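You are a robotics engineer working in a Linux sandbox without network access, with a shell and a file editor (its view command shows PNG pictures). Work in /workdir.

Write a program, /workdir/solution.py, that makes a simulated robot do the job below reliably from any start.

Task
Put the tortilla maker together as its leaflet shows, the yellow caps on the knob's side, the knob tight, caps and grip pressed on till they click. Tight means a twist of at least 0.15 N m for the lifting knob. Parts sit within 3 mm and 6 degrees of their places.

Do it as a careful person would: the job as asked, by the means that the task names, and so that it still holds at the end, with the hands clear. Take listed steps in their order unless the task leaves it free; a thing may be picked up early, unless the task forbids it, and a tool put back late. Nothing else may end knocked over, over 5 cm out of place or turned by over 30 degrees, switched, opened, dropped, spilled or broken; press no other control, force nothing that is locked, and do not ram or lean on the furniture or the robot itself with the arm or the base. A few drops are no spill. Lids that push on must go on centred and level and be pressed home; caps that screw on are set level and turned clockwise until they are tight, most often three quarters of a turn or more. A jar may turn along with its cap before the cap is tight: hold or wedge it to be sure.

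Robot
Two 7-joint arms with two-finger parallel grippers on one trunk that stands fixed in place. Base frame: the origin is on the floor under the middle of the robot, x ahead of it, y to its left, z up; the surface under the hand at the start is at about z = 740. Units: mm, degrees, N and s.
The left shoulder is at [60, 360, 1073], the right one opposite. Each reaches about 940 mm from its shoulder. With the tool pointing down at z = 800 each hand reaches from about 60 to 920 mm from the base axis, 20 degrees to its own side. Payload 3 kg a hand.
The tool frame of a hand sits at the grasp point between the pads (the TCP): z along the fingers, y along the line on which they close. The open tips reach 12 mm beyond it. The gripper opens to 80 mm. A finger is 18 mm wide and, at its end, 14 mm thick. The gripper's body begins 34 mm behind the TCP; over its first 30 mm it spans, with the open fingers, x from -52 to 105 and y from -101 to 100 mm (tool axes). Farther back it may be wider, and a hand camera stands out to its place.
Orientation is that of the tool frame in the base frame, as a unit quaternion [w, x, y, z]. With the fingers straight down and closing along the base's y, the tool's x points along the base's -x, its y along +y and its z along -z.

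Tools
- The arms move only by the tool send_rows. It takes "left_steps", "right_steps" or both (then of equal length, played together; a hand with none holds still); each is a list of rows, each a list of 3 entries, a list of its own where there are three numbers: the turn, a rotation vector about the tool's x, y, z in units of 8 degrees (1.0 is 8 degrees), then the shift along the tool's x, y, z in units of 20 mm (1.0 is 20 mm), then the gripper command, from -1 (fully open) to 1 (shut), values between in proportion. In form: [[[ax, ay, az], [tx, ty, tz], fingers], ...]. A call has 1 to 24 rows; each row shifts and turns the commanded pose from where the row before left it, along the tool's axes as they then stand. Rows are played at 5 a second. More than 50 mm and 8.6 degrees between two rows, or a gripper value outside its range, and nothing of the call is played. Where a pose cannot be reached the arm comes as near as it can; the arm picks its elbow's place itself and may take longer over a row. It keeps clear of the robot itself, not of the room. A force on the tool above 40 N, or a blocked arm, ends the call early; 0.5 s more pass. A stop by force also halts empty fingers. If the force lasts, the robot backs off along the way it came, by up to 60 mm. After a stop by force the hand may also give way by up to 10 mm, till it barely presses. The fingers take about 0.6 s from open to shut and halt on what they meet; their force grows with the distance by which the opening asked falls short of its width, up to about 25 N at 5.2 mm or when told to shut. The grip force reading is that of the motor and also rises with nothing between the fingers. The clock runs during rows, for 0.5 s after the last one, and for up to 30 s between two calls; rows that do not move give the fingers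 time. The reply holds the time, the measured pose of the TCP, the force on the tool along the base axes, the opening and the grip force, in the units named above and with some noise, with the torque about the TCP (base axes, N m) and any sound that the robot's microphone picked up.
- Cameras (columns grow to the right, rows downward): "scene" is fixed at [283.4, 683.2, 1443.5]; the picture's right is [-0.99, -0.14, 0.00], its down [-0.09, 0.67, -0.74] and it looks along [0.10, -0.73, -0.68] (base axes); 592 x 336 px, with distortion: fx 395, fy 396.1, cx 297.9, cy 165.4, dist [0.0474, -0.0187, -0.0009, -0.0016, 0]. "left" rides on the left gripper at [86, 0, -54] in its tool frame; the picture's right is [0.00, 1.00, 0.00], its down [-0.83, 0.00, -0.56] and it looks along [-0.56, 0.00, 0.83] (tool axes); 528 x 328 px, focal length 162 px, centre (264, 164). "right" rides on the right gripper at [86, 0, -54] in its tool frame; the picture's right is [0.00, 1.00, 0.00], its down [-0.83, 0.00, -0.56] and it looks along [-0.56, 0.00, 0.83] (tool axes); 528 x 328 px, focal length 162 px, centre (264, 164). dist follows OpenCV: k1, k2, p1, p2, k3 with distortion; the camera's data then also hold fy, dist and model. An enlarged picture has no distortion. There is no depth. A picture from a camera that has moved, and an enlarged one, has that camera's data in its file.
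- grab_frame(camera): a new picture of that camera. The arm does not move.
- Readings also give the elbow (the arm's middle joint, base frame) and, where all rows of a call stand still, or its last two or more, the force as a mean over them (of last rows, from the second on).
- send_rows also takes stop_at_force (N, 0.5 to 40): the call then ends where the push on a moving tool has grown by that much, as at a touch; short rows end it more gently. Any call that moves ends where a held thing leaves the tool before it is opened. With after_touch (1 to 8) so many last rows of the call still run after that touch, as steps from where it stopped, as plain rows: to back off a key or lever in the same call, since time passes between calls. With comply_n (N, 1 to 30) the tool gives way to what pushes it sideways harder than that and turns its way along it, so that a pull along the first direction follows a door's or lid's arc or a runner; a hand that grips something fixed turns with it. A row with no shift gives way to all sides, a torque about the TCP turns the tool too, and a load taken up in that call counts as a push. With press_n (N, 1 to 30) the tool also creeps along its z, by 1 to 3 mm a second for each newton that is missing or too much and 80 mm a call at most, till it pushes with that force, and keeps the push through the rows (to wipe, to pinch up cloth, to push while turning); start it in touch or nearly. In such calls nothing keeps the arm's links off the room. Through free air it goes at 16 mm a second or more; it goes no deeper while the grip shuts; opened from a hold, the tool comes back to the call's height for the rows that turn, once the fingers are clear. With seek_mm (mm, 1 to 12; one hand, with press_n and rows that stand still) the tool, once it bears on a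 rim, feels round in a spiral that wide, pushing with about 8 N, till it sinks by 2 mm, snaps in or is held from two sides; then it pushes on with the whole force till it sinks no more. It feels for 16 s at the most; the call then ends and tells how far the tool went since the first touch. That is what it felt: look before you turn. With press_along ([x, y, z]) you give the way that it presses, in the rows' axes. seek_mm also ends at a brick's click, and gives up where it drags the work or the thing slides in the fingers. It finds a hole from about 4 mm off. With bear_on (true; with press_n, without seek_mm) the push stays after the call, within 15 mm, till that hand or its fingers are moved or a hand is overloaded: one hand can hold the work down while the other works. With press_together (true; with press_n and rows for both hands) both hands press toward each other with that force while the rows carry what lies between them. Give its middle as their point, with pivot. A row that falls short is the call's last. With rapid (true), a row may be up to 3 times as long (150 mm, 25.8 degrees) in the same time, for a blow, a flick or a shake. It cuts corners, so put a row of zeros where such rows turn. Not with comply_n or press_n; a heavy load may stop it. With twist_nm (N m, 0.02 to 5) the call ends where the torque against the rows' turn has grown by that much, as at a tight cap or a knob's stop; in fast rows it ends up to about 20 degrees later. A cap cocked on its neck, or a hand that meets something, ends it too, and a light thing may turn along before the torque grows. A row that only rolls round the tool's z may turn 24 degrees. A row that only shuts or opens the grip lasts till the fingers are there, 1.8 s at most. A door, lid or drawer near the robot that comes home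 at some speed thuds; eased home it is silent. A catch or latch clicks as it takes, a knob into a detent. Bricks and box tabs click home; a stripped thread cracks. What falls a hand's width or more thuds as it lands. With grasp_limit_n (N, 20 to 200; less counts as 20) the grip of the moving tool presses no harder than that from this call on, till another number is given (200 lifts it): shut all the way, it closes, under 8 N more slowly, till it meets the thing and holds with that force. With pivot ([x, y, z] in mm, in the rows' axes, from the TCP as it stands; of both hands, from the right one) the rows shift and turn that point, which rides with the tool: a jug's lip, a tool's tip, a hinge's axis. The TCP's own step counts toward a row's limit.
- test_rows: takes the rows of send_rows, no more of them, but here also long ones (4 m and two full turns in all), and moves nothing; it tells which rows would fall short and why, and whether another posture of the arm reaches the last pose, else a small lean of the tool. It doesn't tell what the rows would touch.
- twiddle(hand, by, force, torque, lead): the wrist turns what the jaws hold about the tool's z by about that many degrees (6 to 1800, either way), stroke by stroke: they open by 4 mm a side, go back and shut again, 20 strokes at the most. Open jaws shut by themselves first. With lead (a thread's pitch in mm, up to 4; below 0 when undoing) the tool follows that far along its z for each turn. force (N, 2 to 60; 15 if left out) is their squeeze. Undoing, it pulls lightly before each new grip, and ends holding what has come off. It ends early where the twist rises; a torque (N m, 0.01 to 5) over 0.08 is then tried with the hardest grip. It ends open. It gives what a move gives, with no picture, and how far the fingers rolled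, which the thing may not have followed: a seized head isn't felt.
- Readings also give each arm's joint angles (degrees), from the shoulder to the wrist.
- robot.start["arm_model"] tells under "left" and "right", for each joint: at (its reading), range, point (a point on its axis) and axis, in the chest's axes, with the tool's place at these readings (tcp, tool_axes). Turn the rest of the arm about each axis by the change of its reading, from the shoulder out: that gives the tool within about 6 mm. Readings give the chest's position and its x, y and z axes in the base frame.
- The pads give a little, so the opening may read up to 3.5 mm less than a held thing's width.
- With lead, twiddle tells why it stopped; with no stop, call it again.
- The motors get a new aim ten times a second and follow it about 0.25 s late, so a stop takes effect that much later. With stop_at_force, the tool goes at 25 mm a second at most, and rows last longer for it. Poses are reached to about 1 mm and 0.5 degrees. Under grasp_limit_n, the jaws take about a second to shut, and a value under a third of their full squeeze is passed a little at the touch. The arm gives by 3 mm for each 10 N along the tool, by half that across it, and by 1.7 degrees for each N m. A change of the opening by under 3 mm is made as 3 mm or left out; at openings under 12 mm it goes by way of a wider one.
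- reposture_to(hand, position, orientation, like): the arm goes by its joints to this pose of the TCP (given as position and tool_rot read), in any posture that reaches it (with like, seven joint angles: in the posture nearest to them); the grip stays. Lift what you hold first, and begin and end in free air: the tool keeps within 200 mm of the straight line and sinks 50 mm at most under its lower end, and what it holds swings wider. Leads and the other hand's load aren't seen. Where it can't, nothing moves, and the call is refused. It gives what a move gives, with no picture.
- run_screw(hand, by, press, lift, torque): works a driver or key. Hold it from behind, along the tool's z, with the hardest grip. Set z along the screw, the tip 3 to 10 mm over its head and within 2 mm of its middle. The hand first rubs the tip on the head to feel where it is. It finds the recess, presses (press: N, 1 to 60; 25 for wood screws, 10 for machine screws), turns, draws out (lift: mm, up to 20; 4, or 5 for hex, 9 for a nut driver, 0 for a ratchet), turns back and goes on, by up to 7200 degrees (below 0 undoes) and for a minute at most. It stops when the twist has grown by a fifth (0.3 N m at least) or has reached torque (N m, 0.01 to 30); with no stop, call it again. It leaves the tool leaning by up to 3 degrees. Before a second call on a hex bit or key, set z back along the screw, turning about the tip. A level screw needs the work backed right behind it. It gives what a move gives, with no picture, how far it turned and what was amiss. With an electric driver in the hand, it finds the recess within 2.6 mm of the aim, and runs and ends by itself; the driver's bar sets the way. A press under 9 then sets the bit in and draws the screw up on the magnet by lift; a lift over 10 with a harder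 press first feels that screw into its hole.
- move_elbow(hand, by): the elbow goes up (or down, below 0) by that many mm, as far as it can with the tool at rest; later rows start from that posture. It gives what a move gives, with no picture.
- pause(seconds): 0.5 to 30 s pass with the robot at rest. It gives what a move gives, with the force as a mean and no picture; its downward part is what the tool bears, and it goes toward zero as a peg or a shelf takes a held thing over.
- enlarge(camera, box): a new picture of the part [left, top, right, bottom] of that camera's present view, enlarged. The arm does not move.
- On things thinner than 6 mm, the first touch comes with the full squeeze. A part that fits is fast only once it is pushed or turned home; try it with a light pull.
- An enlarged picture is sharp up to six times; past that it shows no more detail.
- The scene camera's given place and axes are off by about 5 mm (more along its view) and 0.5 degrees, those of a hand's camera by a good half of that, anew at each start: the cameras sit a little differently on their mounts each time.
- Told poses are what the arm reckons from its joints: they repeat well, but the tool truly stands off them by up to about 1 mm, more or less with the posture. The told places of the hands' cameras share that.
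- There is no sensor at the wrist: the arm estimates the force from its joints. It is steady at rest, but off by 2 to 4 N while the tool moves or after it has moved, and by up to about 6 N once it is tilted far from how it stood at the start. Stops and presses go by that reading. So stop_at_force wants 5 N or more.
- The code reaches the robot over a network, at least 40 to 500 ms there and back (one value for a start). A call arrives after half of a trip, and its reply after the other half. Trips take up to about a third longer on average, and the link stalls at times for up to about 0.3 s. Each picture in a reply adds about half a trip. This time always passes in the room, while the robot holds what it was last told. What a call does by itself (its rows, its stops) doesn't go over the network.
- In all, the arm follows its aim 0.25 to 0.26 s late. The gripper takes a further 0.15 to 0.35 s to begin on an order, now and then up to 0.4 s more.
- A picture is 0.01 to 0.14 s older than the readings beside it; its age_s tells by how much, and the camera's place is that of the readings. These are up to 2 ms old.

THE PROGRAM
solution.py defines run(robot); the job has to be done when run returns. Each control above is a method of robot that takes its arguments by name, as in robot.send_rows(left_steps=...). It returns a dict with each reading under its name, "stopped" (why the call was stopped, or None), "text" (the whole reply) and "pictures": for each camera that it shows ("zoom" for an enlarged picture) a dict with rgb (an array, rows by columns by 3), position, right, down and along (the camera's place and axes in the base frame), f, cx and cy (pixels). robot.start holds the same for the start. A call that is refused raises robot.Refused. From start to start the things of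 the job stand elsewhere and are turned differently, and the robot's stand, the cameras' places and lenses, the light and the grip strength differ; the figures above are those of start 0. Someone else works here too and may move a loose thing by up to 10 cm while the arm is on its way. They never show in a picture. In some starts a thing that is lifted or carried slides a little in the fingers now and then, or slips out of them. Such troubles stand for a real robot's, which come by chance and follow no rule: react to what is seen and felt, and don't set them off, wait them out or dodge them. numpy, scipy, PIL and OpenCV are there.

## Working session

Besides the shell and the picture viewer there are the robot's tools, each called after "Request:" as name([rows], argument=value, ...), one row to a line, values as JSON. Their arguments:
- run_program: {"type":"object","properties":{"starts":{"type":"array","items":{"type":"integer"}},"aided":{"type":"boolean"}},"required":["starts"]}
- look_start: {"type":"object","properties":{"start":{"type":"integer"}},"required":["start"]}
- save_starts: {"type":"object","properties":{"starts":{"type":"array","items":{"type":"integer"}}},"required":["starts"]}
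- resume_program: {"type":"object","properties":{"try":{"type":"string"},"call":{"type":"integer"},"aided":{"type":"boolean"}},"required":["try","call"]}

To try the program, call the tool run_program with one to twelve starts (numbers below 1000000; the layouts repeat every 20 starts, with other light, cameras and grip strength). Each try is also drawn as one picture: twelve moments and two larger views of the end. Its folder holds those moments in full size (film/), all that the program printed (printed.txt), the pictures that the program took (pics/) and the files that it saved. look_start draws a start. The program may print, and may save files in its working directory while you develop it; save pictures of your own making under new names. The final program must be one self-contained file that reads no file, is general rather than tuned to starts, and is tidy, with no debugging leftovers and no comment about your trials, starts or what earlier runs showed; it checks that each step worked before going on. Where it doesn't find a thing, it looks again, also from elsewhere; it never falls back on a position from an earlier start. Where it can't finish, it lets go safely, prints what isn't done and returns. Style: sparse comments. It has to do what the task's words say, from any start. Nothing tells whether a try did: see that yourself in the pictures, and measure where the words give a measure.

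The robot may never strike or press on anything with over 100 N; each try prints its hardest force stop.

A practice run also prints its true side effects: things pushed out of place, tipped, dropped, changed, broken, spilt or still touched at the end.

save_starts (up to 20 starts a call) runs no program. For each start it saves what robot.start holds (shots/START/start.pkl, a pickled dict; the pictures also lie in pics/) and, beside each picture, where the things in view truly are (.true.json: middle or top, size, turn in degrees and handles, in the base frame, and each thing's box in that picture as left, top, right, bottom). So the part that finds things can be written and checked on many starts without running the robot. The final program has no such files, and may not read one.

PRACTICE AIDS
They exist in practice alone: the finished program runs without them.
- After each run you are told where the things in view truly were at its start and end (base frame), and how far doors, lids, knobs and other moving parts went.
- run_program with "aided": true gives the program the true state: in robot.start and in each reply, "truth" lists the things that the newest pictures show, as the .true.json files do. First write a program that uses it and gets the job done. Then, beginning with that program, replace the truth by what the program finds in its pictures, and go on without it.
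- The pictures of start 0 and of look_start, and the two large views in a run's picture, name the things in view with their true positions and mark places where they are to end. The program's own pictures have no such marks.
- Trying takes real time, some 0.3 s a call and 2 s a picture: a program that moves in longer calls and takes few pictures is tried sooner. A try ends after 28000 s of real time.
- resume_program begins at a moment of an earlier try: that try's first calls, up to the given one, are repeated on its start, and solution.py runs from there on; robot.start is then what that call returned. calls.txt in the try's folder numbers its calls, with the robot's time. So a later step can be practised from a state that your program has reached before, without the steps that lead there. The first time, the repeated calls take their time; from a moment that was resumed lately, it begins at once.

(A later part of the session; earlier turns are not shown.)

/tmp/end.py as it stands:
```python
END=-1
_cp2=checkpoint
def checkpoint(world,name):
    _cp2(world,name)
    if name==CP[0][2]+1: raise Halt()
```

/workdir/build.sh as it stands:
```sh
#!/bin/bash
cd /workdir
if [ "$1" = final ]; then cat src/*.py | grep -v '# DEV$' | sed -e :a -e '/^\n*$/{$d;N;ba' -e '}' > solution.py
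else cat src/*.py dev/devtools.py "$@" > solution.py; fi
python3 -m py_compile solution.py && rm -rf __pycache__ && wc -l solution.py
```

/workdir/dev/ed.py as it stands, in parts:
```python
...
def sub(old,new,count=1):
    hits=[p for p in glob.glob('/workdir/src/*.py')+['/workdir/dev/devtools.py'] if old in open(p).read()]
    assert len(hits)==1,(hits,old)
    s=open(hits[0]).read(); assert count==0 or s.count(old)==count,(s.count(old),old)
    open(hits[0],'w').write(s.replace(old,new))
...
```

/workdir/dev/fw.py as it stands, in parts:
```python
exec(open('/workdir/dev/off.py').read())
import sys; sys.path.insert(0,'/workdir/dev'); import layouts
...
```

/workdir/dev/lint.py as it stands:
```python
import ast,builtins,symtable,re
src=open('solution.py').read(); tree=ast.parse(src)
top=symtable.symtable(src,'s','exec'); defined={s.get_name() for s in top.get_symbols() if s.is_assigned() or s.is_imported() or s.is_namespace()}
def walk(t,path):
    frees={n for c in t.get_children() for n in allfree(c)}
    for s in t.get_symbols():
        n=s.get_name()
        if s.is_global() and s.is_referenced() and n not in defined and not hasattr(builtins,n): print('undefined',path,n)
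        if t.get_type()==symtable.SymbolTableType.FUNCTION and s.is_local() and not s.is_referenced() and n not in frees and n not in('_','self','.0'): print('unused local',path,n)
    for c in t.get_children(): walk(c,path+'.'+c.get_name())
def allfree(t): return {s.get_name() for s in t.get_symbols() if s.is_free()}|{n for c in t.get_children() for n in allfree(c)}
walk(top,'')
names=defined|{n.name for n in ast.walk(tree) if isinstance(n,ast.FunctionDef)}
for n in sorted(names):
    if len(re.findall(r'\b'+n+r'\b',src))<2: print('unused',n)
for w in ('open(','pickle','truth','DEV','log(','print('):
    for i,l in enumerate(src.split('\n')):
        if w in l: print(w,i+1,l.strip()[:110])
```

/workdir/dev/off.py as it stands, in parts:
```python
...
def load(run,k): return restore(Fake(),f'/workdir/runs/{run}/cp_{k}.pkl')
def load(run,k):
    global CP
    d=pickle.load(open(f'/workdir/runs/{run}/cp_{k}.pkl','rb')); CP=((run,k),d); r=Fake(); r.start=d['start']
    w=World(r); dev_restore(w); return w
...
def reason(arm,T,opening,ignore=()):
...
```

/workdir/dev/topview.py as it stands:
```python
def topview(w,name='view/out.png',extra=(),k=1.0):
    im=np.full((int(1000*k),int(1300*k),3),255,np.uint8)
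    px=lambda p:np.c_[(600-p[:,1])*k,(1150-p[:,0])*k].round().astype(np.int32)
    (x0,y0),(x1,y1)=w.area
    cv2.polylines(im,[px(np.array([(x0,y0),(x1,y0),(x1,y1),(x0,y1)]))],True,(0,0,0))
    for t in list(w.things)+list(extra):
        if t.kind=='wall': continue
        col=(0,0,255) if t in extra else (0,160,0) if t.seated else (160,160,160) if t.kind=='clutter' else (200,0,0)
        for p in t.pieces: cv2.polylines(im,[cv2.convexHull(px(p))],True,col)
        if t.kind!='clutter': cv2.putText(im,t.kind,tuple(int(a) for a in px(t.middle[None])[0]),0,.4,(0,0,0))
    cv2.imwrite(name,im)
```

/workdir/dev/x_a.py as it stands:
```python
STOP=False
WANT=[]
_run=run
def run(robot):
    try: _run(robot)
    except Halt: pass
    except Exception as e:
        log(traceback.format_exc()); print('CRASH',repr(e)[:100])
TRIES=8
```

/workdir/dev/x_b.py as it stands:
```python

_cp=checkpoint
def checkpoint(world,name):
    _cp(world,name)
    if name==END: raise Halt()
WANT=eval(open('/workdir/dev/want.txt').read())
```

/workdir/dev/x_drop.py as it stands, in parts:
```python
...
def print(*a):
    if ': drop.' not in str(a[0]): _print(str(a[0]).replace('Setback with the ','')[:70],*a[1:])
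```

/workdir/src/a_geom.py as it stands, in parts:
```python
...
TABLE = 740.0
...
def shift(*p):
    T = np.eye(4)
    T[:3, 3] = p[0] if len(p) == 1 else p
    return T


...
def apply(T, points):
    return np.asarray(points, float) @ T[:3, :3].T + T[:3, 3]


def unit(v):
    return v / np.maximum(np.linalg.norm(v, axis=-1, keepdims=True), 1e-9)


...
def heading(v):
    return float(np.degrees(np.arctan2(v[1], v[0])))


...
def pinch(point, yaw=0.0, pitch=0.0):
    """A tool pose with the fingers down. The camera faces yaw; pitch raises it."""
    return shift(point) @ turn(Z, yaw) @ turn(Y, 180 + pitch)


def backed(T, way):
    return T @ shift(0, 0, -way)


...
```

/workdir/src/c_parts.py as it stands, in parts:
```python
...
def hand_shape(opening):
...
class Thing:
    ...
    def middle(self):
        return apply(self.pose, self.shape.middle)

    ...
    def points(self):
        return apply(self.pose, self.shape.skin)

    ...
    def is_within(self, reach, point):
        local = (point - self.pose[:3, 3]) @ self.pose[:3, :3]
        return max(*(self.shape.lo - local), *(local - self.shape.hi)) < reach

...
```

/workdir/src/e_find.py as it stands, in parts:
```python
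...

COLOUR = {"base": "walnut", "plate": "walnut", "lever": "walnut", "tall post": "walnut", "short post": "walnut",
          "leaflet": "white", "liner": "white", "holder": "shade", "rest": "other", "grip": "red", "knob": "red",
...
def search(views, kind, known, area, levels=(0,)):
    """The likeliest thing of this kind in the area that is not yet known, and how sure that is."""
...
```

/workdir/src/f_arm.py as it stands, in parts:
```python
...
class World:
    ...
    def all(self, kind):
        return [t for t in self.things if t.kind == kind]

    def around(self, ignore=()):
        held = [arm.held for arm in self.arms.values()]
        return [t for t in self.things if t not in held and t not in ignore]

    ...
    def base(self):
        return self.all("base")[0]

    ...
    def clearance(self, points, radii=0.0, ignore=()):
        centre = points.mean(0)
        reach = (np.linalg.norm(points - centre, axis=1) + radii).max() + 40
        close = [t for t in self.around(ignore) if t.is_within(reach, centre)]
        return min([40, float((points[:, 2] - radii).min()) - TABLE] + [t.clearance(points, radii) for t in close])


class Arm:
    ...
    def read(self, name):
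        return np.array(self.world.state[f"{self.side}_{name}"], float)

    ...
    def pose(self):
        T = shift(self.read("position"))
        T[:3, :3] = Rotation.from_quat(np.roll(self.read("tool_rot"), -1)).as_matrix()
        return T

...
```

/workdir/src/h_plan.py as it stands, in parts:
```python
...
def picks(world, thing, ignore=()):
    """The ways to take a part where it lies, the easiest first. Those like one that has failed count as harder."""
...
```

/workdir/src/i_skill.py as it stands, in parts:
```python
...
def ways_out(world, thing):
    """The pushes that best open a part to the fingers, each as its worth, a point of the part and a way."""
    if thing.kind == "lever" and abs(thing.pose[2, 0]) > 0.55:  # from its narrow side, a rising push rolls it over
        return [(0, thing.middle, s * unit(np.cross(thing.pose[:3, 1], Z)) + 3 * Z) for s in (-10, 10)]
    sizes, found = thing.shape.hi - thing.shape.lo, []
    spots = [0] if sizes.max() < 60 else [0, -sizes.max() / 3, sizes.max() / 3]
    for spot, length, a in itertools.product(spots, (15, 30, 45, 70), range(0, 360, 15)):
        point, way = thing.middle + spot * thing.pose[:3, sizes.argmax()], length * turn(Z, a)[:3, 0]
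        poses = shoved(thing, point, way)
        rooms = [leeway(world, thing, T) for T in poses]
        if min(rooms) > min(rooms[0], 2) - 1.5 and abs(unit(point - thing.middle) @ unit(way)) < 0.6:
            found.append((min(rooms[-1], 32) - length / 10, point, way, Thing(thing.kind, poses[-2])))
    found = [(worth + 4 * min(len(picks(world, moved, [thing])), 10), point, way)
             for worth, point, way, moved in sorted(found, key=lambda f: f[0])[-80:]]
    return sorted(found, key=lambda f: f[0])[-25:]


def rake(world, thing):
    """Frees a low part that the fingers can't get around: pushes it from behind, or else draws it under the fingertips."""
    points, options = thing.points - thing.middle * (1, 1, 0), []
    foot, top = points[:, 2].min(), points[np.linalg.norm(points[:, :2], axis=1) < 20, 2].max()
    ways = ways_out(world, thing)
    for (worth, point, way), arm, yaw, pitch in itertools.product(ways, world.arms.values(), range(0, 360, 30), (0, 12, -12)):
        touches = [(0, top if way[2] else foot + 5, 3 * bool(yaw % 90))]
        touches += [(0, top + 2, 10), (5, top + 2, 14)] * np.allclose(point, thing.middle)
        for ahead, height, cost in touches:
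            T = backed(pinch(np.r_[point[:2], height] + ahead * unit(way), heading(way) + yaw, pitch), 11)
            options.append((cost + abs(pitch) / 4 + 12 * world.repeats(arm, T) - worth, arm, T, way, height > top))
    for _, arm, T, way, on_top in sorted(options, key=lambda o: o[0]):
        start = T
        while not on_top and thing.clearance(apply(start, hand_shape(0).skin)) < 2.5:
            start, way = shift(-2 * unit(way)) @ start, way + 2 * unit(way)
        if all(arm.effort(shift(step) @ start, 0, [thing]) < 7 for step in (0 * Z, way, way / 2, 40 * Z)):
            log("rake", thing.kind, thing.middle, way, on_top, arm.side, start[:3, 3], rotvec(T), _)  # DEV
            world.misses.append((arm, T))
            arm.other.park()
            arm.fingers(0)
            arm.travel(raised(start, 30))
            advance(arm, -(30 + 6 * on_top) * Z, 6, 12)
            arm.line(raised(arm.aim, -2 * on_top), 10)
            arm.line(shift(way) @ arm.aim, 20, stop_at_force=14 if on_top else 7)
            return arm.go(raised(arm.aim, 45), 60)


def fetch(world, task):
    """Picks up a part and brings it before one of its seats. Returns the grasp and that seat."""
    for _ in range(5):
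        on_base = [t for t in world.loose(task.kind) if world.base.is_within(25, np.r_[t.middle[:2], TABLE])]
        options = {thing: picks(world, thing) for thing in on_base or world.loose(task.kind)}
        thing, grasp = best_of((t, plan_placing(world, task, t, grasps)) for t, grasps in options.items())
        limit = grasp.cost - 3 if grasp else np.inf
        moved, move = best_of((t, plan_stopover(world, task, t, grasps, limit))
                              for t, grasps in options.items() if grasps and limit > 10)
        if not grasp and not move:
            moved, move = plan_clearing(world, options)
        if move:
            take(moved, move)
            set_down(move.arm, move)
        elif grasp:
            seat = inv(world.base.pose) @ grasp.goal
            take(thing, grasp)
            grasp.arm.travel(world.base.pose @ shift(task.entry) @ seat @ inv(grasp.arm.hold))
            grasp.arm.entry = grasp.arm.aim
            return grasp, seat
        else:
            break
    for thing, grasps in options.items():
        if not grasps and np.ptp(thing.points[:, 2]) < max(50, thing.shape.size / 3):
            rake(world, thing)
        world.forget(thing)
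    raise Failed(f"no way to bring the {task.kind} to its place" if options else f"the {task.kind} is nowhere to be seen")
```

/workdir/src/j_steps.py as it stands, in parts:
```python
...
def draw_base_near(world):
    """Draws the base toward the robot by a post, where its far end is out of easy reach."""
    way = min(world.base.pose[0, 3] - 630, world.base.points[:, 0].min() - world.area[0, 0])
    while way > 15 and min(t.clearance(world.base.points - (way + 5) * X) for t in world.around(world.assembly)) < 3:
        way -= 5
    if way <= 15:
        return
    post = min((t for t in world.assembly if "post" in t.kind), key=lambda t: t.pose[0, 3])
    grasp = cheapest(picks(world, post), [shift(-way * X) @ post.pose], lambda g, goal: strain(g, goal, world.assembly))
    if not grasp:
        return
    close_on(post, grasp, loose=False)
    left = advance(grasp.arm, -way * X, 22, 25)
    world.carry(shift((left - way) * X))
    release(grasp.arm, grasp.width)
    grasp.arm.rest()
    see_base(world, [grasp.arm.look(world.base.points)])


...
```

```bash
cd /workdir && cat > /tmp/t4.py <<'E'
exec(open('dev/off.py').read())
import collections
for run,k in (('053_start233','f436'),('053_start233','f601'),('054_start238','f887')):
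    w=load(run,k)
    kind='short post' if '233' in run else 'tall post'
    c=[t for t in w.things if t.kind=='clutter' and len(t.shape.solids)==2 and t.shape.size<110]
    t=Thing(kind,c[0].pose); w.things[w.things.index(c[0])]=t
    print(run,k)
    for worth,point,way0 in ways_out(w,t)[-7:]:
        res=collections.Counter(); best=[]
        for arm,yaw,pitch,h in itertools.product(w.arms.values(),range(0,360,15),(0,12,-12,24,-24),(5,18)):
            start=backed(pinch(np.r_[point[:2],TABLE+h],heading(way0)+yaw,pitch),11); way=way0
            while t.clearance(apply(start,hand_shape(0).skin))<2.5: start,way=shift(-2*unit(way))@start,way+2*unit(way)
            r=[reason(arm,shift(s)@start,0,[t]) for s in (0*Z,way)]
            if all(x.lstrip('-').isdigit() for x in r): best.append((max(map(int,r)),arm.side[0],yaw,pitch,h))
            else: res[[re.sub(r'[-\d]+$','',x) for x in r if not x.lstrip('-').isdigit()][0]]+=1
        print('  ',round(worth),(point-t.middle)[:2].round(),way0[:2].round(),sorted(best)[:3],res.most_common(3))
E
python3 /tmp/t4.py
```

```text
053_start233 f436
   21 [-13.  18.] [13.  7.] [] [('fing-base', 404), ('ik', 76)]
   21 [ 13. -18.] [ -8. -13.] [(1, 'r', 105, -12, 18), (2, 'l', 105, -12, 18)] [('ik', 231), ('body-leafl', 140), ('fing-leafl', 89)]
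   22 [-13.  18.] [11. 11.] [] [('fing-base', 391), ('ik', 89)]
   22 [-13.  18.] [ 8. 13.] [] [('fing-base', 382), ('ik', 98)]
   25 [-13.  18.] [15. 26.] [] [('fing-base', 382), ('ik', 98)]
   32 [ 13. -18.] [21. 21.] [] [('ik', 186), ('body-leafl', 114), ('body-short', 67)]
   39 [ 13. -18.] [15. 26.] [(1, 'r', 300, -12, 18), (2, 'r', 285, -12, 18), (4, 'l', 285, -12, 18)] [('ik', 203), ('body-leafl', 162), ('body-short', 76)]
053_start233 f601
   22 [ 16. -15.] [ 8. 29.] [(5, 'r', 270, -12, 5)] [('ik', 238), ('body-leafl', 183), ('body-short', 53)]
   22 [-16.  15.] [23. 39.] [] [('fing-base', 316), ('ik', 164)]
   24 [-16.  15.] [21. 21.] [] [('fing-base', 322), ('ik', 158)]
   25 [-16.  15.] [15. 26.] [] [('fing-base', 316), ('ik', 164)]
   30 [ 16. -15.] [11. 11.] [] [('ik', 227), ('body-leafl', 132), ('body-short', 74)]
   37 [ 16. -15.] [ 4. 14.] [] [('ik', 238), ('body-leafl', 182), ('body-short', 55)]
   40 [ 16. -15.] [ 8. 13.] [] [('ik', 229), ('body-leafl', 160), ('body-short', 73)]
054_start238 f887
   29 [ 17. -24.] [-26. -15.] [] [('ik', 468), ('body-leafl', 6), ('fing-leafl', 4)]
   29 [ 17. -24.] [-21. -21.] [] [('ik', 468), ('body-leafl', 6), ('fing-leafl', 4)]
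   29 [ 17. -24.] [-15. -26.] [] [('ik', 466), ('body-leafl', 7), ('body-tall ', 6)]
   29 [-17.  24.] [15. 26.] [] [('ik', 246), ('fing-base', 137), ('fing-tall ', 52)]
   31 [ 17. -24.] [-30.   0.] [] [('ik', 465), ('fing-leafl', 10), ('body-leafl', 3)]
   34 [-17.  24.] [11. 11.] [] [('ik', 231), ('fing-base', 221), ('body-tall ', 16)]
   48 [0. 0.] [ 0. 70.] [] [('ik', 387), ('body-tall ', 46), ('body-leafl', 40)]
```

```bash
cd /workdir && cat > /tmp/e.py <<'E'
from ed import *
import re
s=open('/workdir/src/j_steps.py').read()
m=re.search(r'def draw_base_near.*?\n\n\n',s,re.S); body=m.group()
open('/workdir/src/j_steps.py','w').write(s.replace(body,''))
sub('def fetch(world, task):','''def draw_base_near(world, x=630):
    """Draws the base toward the robot by a post, as far as x, so that the hands get at its far end."""
    posts = [t for t in world.assembly if "post" in t.kind]
    way = min(world.base.pose[0, 3] - x, world.base.points[:, 0].min() - world.area[0, 0])
    while way > 15 and min(t.clearance(world.base.points - (way + 5) * X) for t in world.around(world.assembly)) < 3:
        way -= 5
    if way <= 15 or not posts:
        return
    post = min(posts, key=lambda t: t.pose[0, 3])
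'''+body[body.index('    grasp = cheapest'):]+'def fetch(world, task):')
sub('''    for thing, grasps in options.items():
        if not grasps and np.ptp(thing.points[:, 2]) < max(50, thing.shape.size / 3):
''','''    for thing, grasps in options.items():
        if not grasps and thing.middle[0] > world.base.points[:, 0].max() and world.base.is_within(90, thing.middle):
            draw_base_near(world, max(480, world.base.pose[0, 3] - 80))
        if not picks(world, thing) and np.ptp(thing.points[:, 2]) < max(50, thing.shape.size / 3):
''')
sub("(15, 30, 45, 70), range(0, 360, 15)):","(15, 30, 45, 70, 130), range(0, 360, 15)):")
sub('''        touches = [(0, top if way[2] else foot + 5, 3 * bool(yaw % 90))]
''','''        heights = [top] if way[2] else [foot + 5, foot + 0.6 * (top - foot)]
        touches = [(0, height, 2 * k + 3 * bool(yaw % 90)) for k, height in enumerate(heights)]
''')
sub('''        while not on_top and thing.clearance(apply(start, hand_shape(0).skin)) < 2.5:
            start, way = shift(-2 * unit(way)) @ start, way + 2 * unit(way)
''','''        while not on_top and (lack := 4 - thing.clearance(apply(start, hand_shape(0).skin))) > 1.5:
            start, way = shift(-lack * unit(way)) @ start, way + lack * unit(way)
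''')
E
PYTHONPATH=dev python3 /tmp/e.py; sed -n '/^def draw_base_near/,/^def fetch/p' src/i_skill.py; ./build.sh dev/x_a.py dev/x_b.py /tmp/end.py
```

```text
def draw_base_near(world, x=630):
    """Draws the base toward the robot by a post, as far as x, so that the hands get at its far end."""
    posts = [t for t in world.assembly if "post" in t.kind]
    way = min(world.base.pose[0, 3] - x, world.base.points[:, 0].min() - world.area[0, 0])
    while way > 15 and min(t.clearance(world.base.points - (way + 5) * X) for t in world.around(world.assembly)) < 3:
        way -= 5
    if way <= 15 or not posts:
        return
    post = min(posts, key=lambda t: t.pose[0, 3])
    grasp = cheapest(picks(world, post), [shift(-way * X) @ post.pose], lambda g, goal: strain(g, goal, world.assembly))
    if not grasp:
        return
    close_on(post, grasp, loose=False)
    left = advance(grasp.arm, -way * X, 22, 25)
    world.carry(shift((left - way) * X))
    release(grasp.arm, grasp.width)
    grasp.arm.rest()
    see_base(world, [grasp.arm.look(world.base.points)])


def fetch(world, task):
2508 solution.py
```

Request:
resume_program(try="050_start233", call=377)

```text
start 233: the program ran to its end; ended at 834 s after 195 calls; force stops 0; side effects: none; picture: runs/056_start233/film.png
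truly, at the start (base frame, mm): tortilla maker base middle [570.0, -109.0, 752.0], turned -86.0 degrees; press liner middle [672.0, -357.0, 751.0], turned -173.0 degrees; short press post middle [396.0, -201.0, 773.0], turned 90.0 degrees; short press post middle [363.0, 20.0, 773.0], turned 53.0 degrees; tall press post middle [370.0, 88.0, 785.0], turned 15.0 degrees; tall press post middle [454.0, 257.0, 785.0], turned 114.0 degrees; pressing plate middle [643.0, 108.0, 762.0], turned -90.0 degrees; press lever middle [635.0, 269.0, 751.0], turned -102.0 degrees; hinge pin middle [420.0, -311.0, 755.0], turned 4.0 degrees; hinge pin middle [460.0, -308.0, 755.0], turned 4.0 degrees; lifting knob middle [472.0, -515.0, 754.0], turned 169.0 degrees; pin cap middle [425.0, -401.0, 755.0], turned 4.0 degrees; pin cap middle [465.0, -399.0, 755.0], turned 4.0 degrees; lever grip middle [503.0, -344.0, 759.0], turned 4.0 degrees; pin rest middle [464.0, -347.0, 747.0], turned -86.0 degrees; post holder middle [430.0, 97.0, 750.0], turned -90.0 degrees
truly, at the end (base frame, mm): tortilla maker base middle [494.0, -109.0, 752.0], turned -86.0 degrees; press liner middle [495.0, -123.0, 771.0], turned -86.0 degrees; short press post middle [598.0, -128.0, 781.0], turned 94.0 degrees; short press post middle [595.0, -76.0, 781.0], turned -86.0 degrees; tall press post middle [370.0, 88.0, 785.0], turned 15.0 degrees; tall press post middle [454.0, 257.0, 785.0], turned 114.0 degrees; pressing plate middle [643.0, 108.0, 762.0], turned -90.0 degrees; press lever middle [635.0, 269.0, 751.0], turned -102.0 degrees; hinge pin middle [420.0, -311.0, 755.0], turned 4.0 degrees; hinge pin middle [460.0, -308.0, 755.0], turned 4.0 degrees; lifting knob middle [472.0, -515.0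, 754.0], turned 169.0 degrees; pin cap middle [425.0, -401.0, 755.0], turned 4.0 degrees; pin cap middle [465.0, -399.0, 755.0], turned 4.0 degrees; lever grip middle [503.0, -344.0, 759.0], turned 4.0 degrees; post holder middle [430.0, 97.0, 750.0], turned -90.0 degrees; tortilla maker leaflet middle [874.0, -38.0, 873.0], turned -86.0 degrees
Setback with the second short post: no way to bring the short post to its place.
447 no way to bring the short post to its place
```

Request:
resume_program(try="050_start238", call=780)

```text
start 238: the program ran to its end; ended at 1124 s after 216 calls; force stops 0; side effects: none; picture: runs/057_start238/film.png
truly, at the start (base frame, mm): tortilla maker base middle [631.0, -56.0, 752.0], turned 92.0 degrees; press liner middle [741.0, -256.0, 751.0], turned -82.0 degrees; short press post middle [465.0, 102.0, 773.0], turned -131.0 degrees; short press post middle [775.0, 356.0, 773.0], turned 178.0 degrees; tall press post middle [807.0, -114.0, 785.0], turned -144.0 degrees; tall press post middle [472.0, 225.0, 785.0], turned 157.0 degrees; pressing plate middle [691.0, 166.0, 762.0], turned -94.0 degrees; press lever middle [698.0, 287.0, 751.0], turned -90.0 degrees; hinge pin middle [516.0, -245.0, 755.0], turned 9.0 degrees; hinge pin middle [555.0, -240.0, 755.0], turned 9.0 degrees; lifting knob middle [686.0, -414.0, 754.0], turned -32.0 degrees; pin cap middle [527.0, -335.0, 755.0], turned 8.0 degrees; pin cap middle [567.0, -330.0, 755.0], turned 8.0 degrees; lever grip middle [602.0, -272.0, 759.0], turned 8.0 degrees; pin rest middle [563.0, -278.0, 747.0], turned -82.0 degrees; post holder middle [530.0, 147.0, 750.0], turned -90.0 degrees
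truly, at the end (base frame, mm): tortilla maker base middle [566.0, -56.0, 752.0], turned 91.0 degrees; press liner middle [566.0, -42.0, 771.0], turned 92.0 degrees; short press post middle [463.0, -33.0, 781.0], turned -89.0 degrees; short press post middle [464.0, -85.0, 781.0], turned 91.0 degrees; tall press post middle [670.0, -80.0, 793.0], turned 92.0 degrees; tall press post middle [669.0, -28.0, 793.0], turned 91.0 degrees; pressing plate middle [691.0, 166.0, 762.0], turned -94.0 degrees; press lever middle [698.0, 287.0, 751.0], turned -90.0 degrees; hinge pin middle [516.0, -245.0, 755.0], turned 9.0 degrees; hinge pin middle [555.0, -240.0, 755.0], turned 9.0 degrees; lifting knob middle [686.0, -414.0, 754.0], turned -32.0 degrees; pin cap middle [527.0, -335.0, 755.0], turned 8.0 degrees; pin cap middle [567.0, -330.0, 755.0], turned 8.0 degrees; lever grip middle [602.0, -272.0, 759.0], turned 8.0 degrees; pin rest middle [563.0, -278.0, 747.0], turned -82.0 degrees; tortilla maker leaflet middle [960.0, -76.0, 873.0], turned -92.0 degrees
Setback with the second tall post: no way to bring the tall post to its place.
846 no way to bring the tall post to its place
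```

```bash
cd /workdir && ./build.sh final && python3 dev/lint.py | grep -v "unused local"; cp solution.py dev/final_v3.py; cat dev/score.py; df -h /workdir | tail -1
```

```text
2363 solution.py
log( 421 return -np.diff(np.log(self.smooth + 3), axis=2)
log( 488 image = cv2.GaussianBlur(np.log(view.smooth + 25), (0, 0), max(sigma, 0.5))
print( 2349 print(f"Setback with {name}: {error}.")
print( 2358 print(f"Not done: {', '.join(step[0] for step in todo)}.")
print( 2363 print(f"The hands are not clear yet: {error}.")
import sys,numpy as np
G=[[(14,0)],[(26,103),(-26,103)]]; G=[G[0],G[1],G[1]]+[[(26,-103),(-26,-103)]]*2+[[(0,15.5)]]*2+[[(-2.5,103),(-2.5,-103)]]*2+[[(55,-51)]]+[[(46,103),(46,-103)]]*2+[[(0,155)]]
N='liner sp sp tp tp plate lever pin pin knob cap cap grip'.split()
for l in sys.stdin:
    v=list(map(float,l.split())); s,bx,by,yaw=v[:4]; P=np.array(v[4:]).reshape(-1,2)-(bx,by)
    d=P[1]+P[2]-P[3]-P[4]; a=np.radians(np.clip((np.degrees(np.arctan2(d[1],d[0]))-90-yaw+180)%360-180,-.5,.5)+yaw)
    Q=P@np.array([[np.cos(a),-np.sin(a)],[np.sin(a),np.cos(a)]])
    e=[min(np.linalg.norm(q-g) for g in gs) for q,gs in zip(Q,G)]; k=int(np.argmax(e)); print(int(s),'worst',N[k],round(e[k],1))
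/dev/vda        252G   17G   65G  21% /
```

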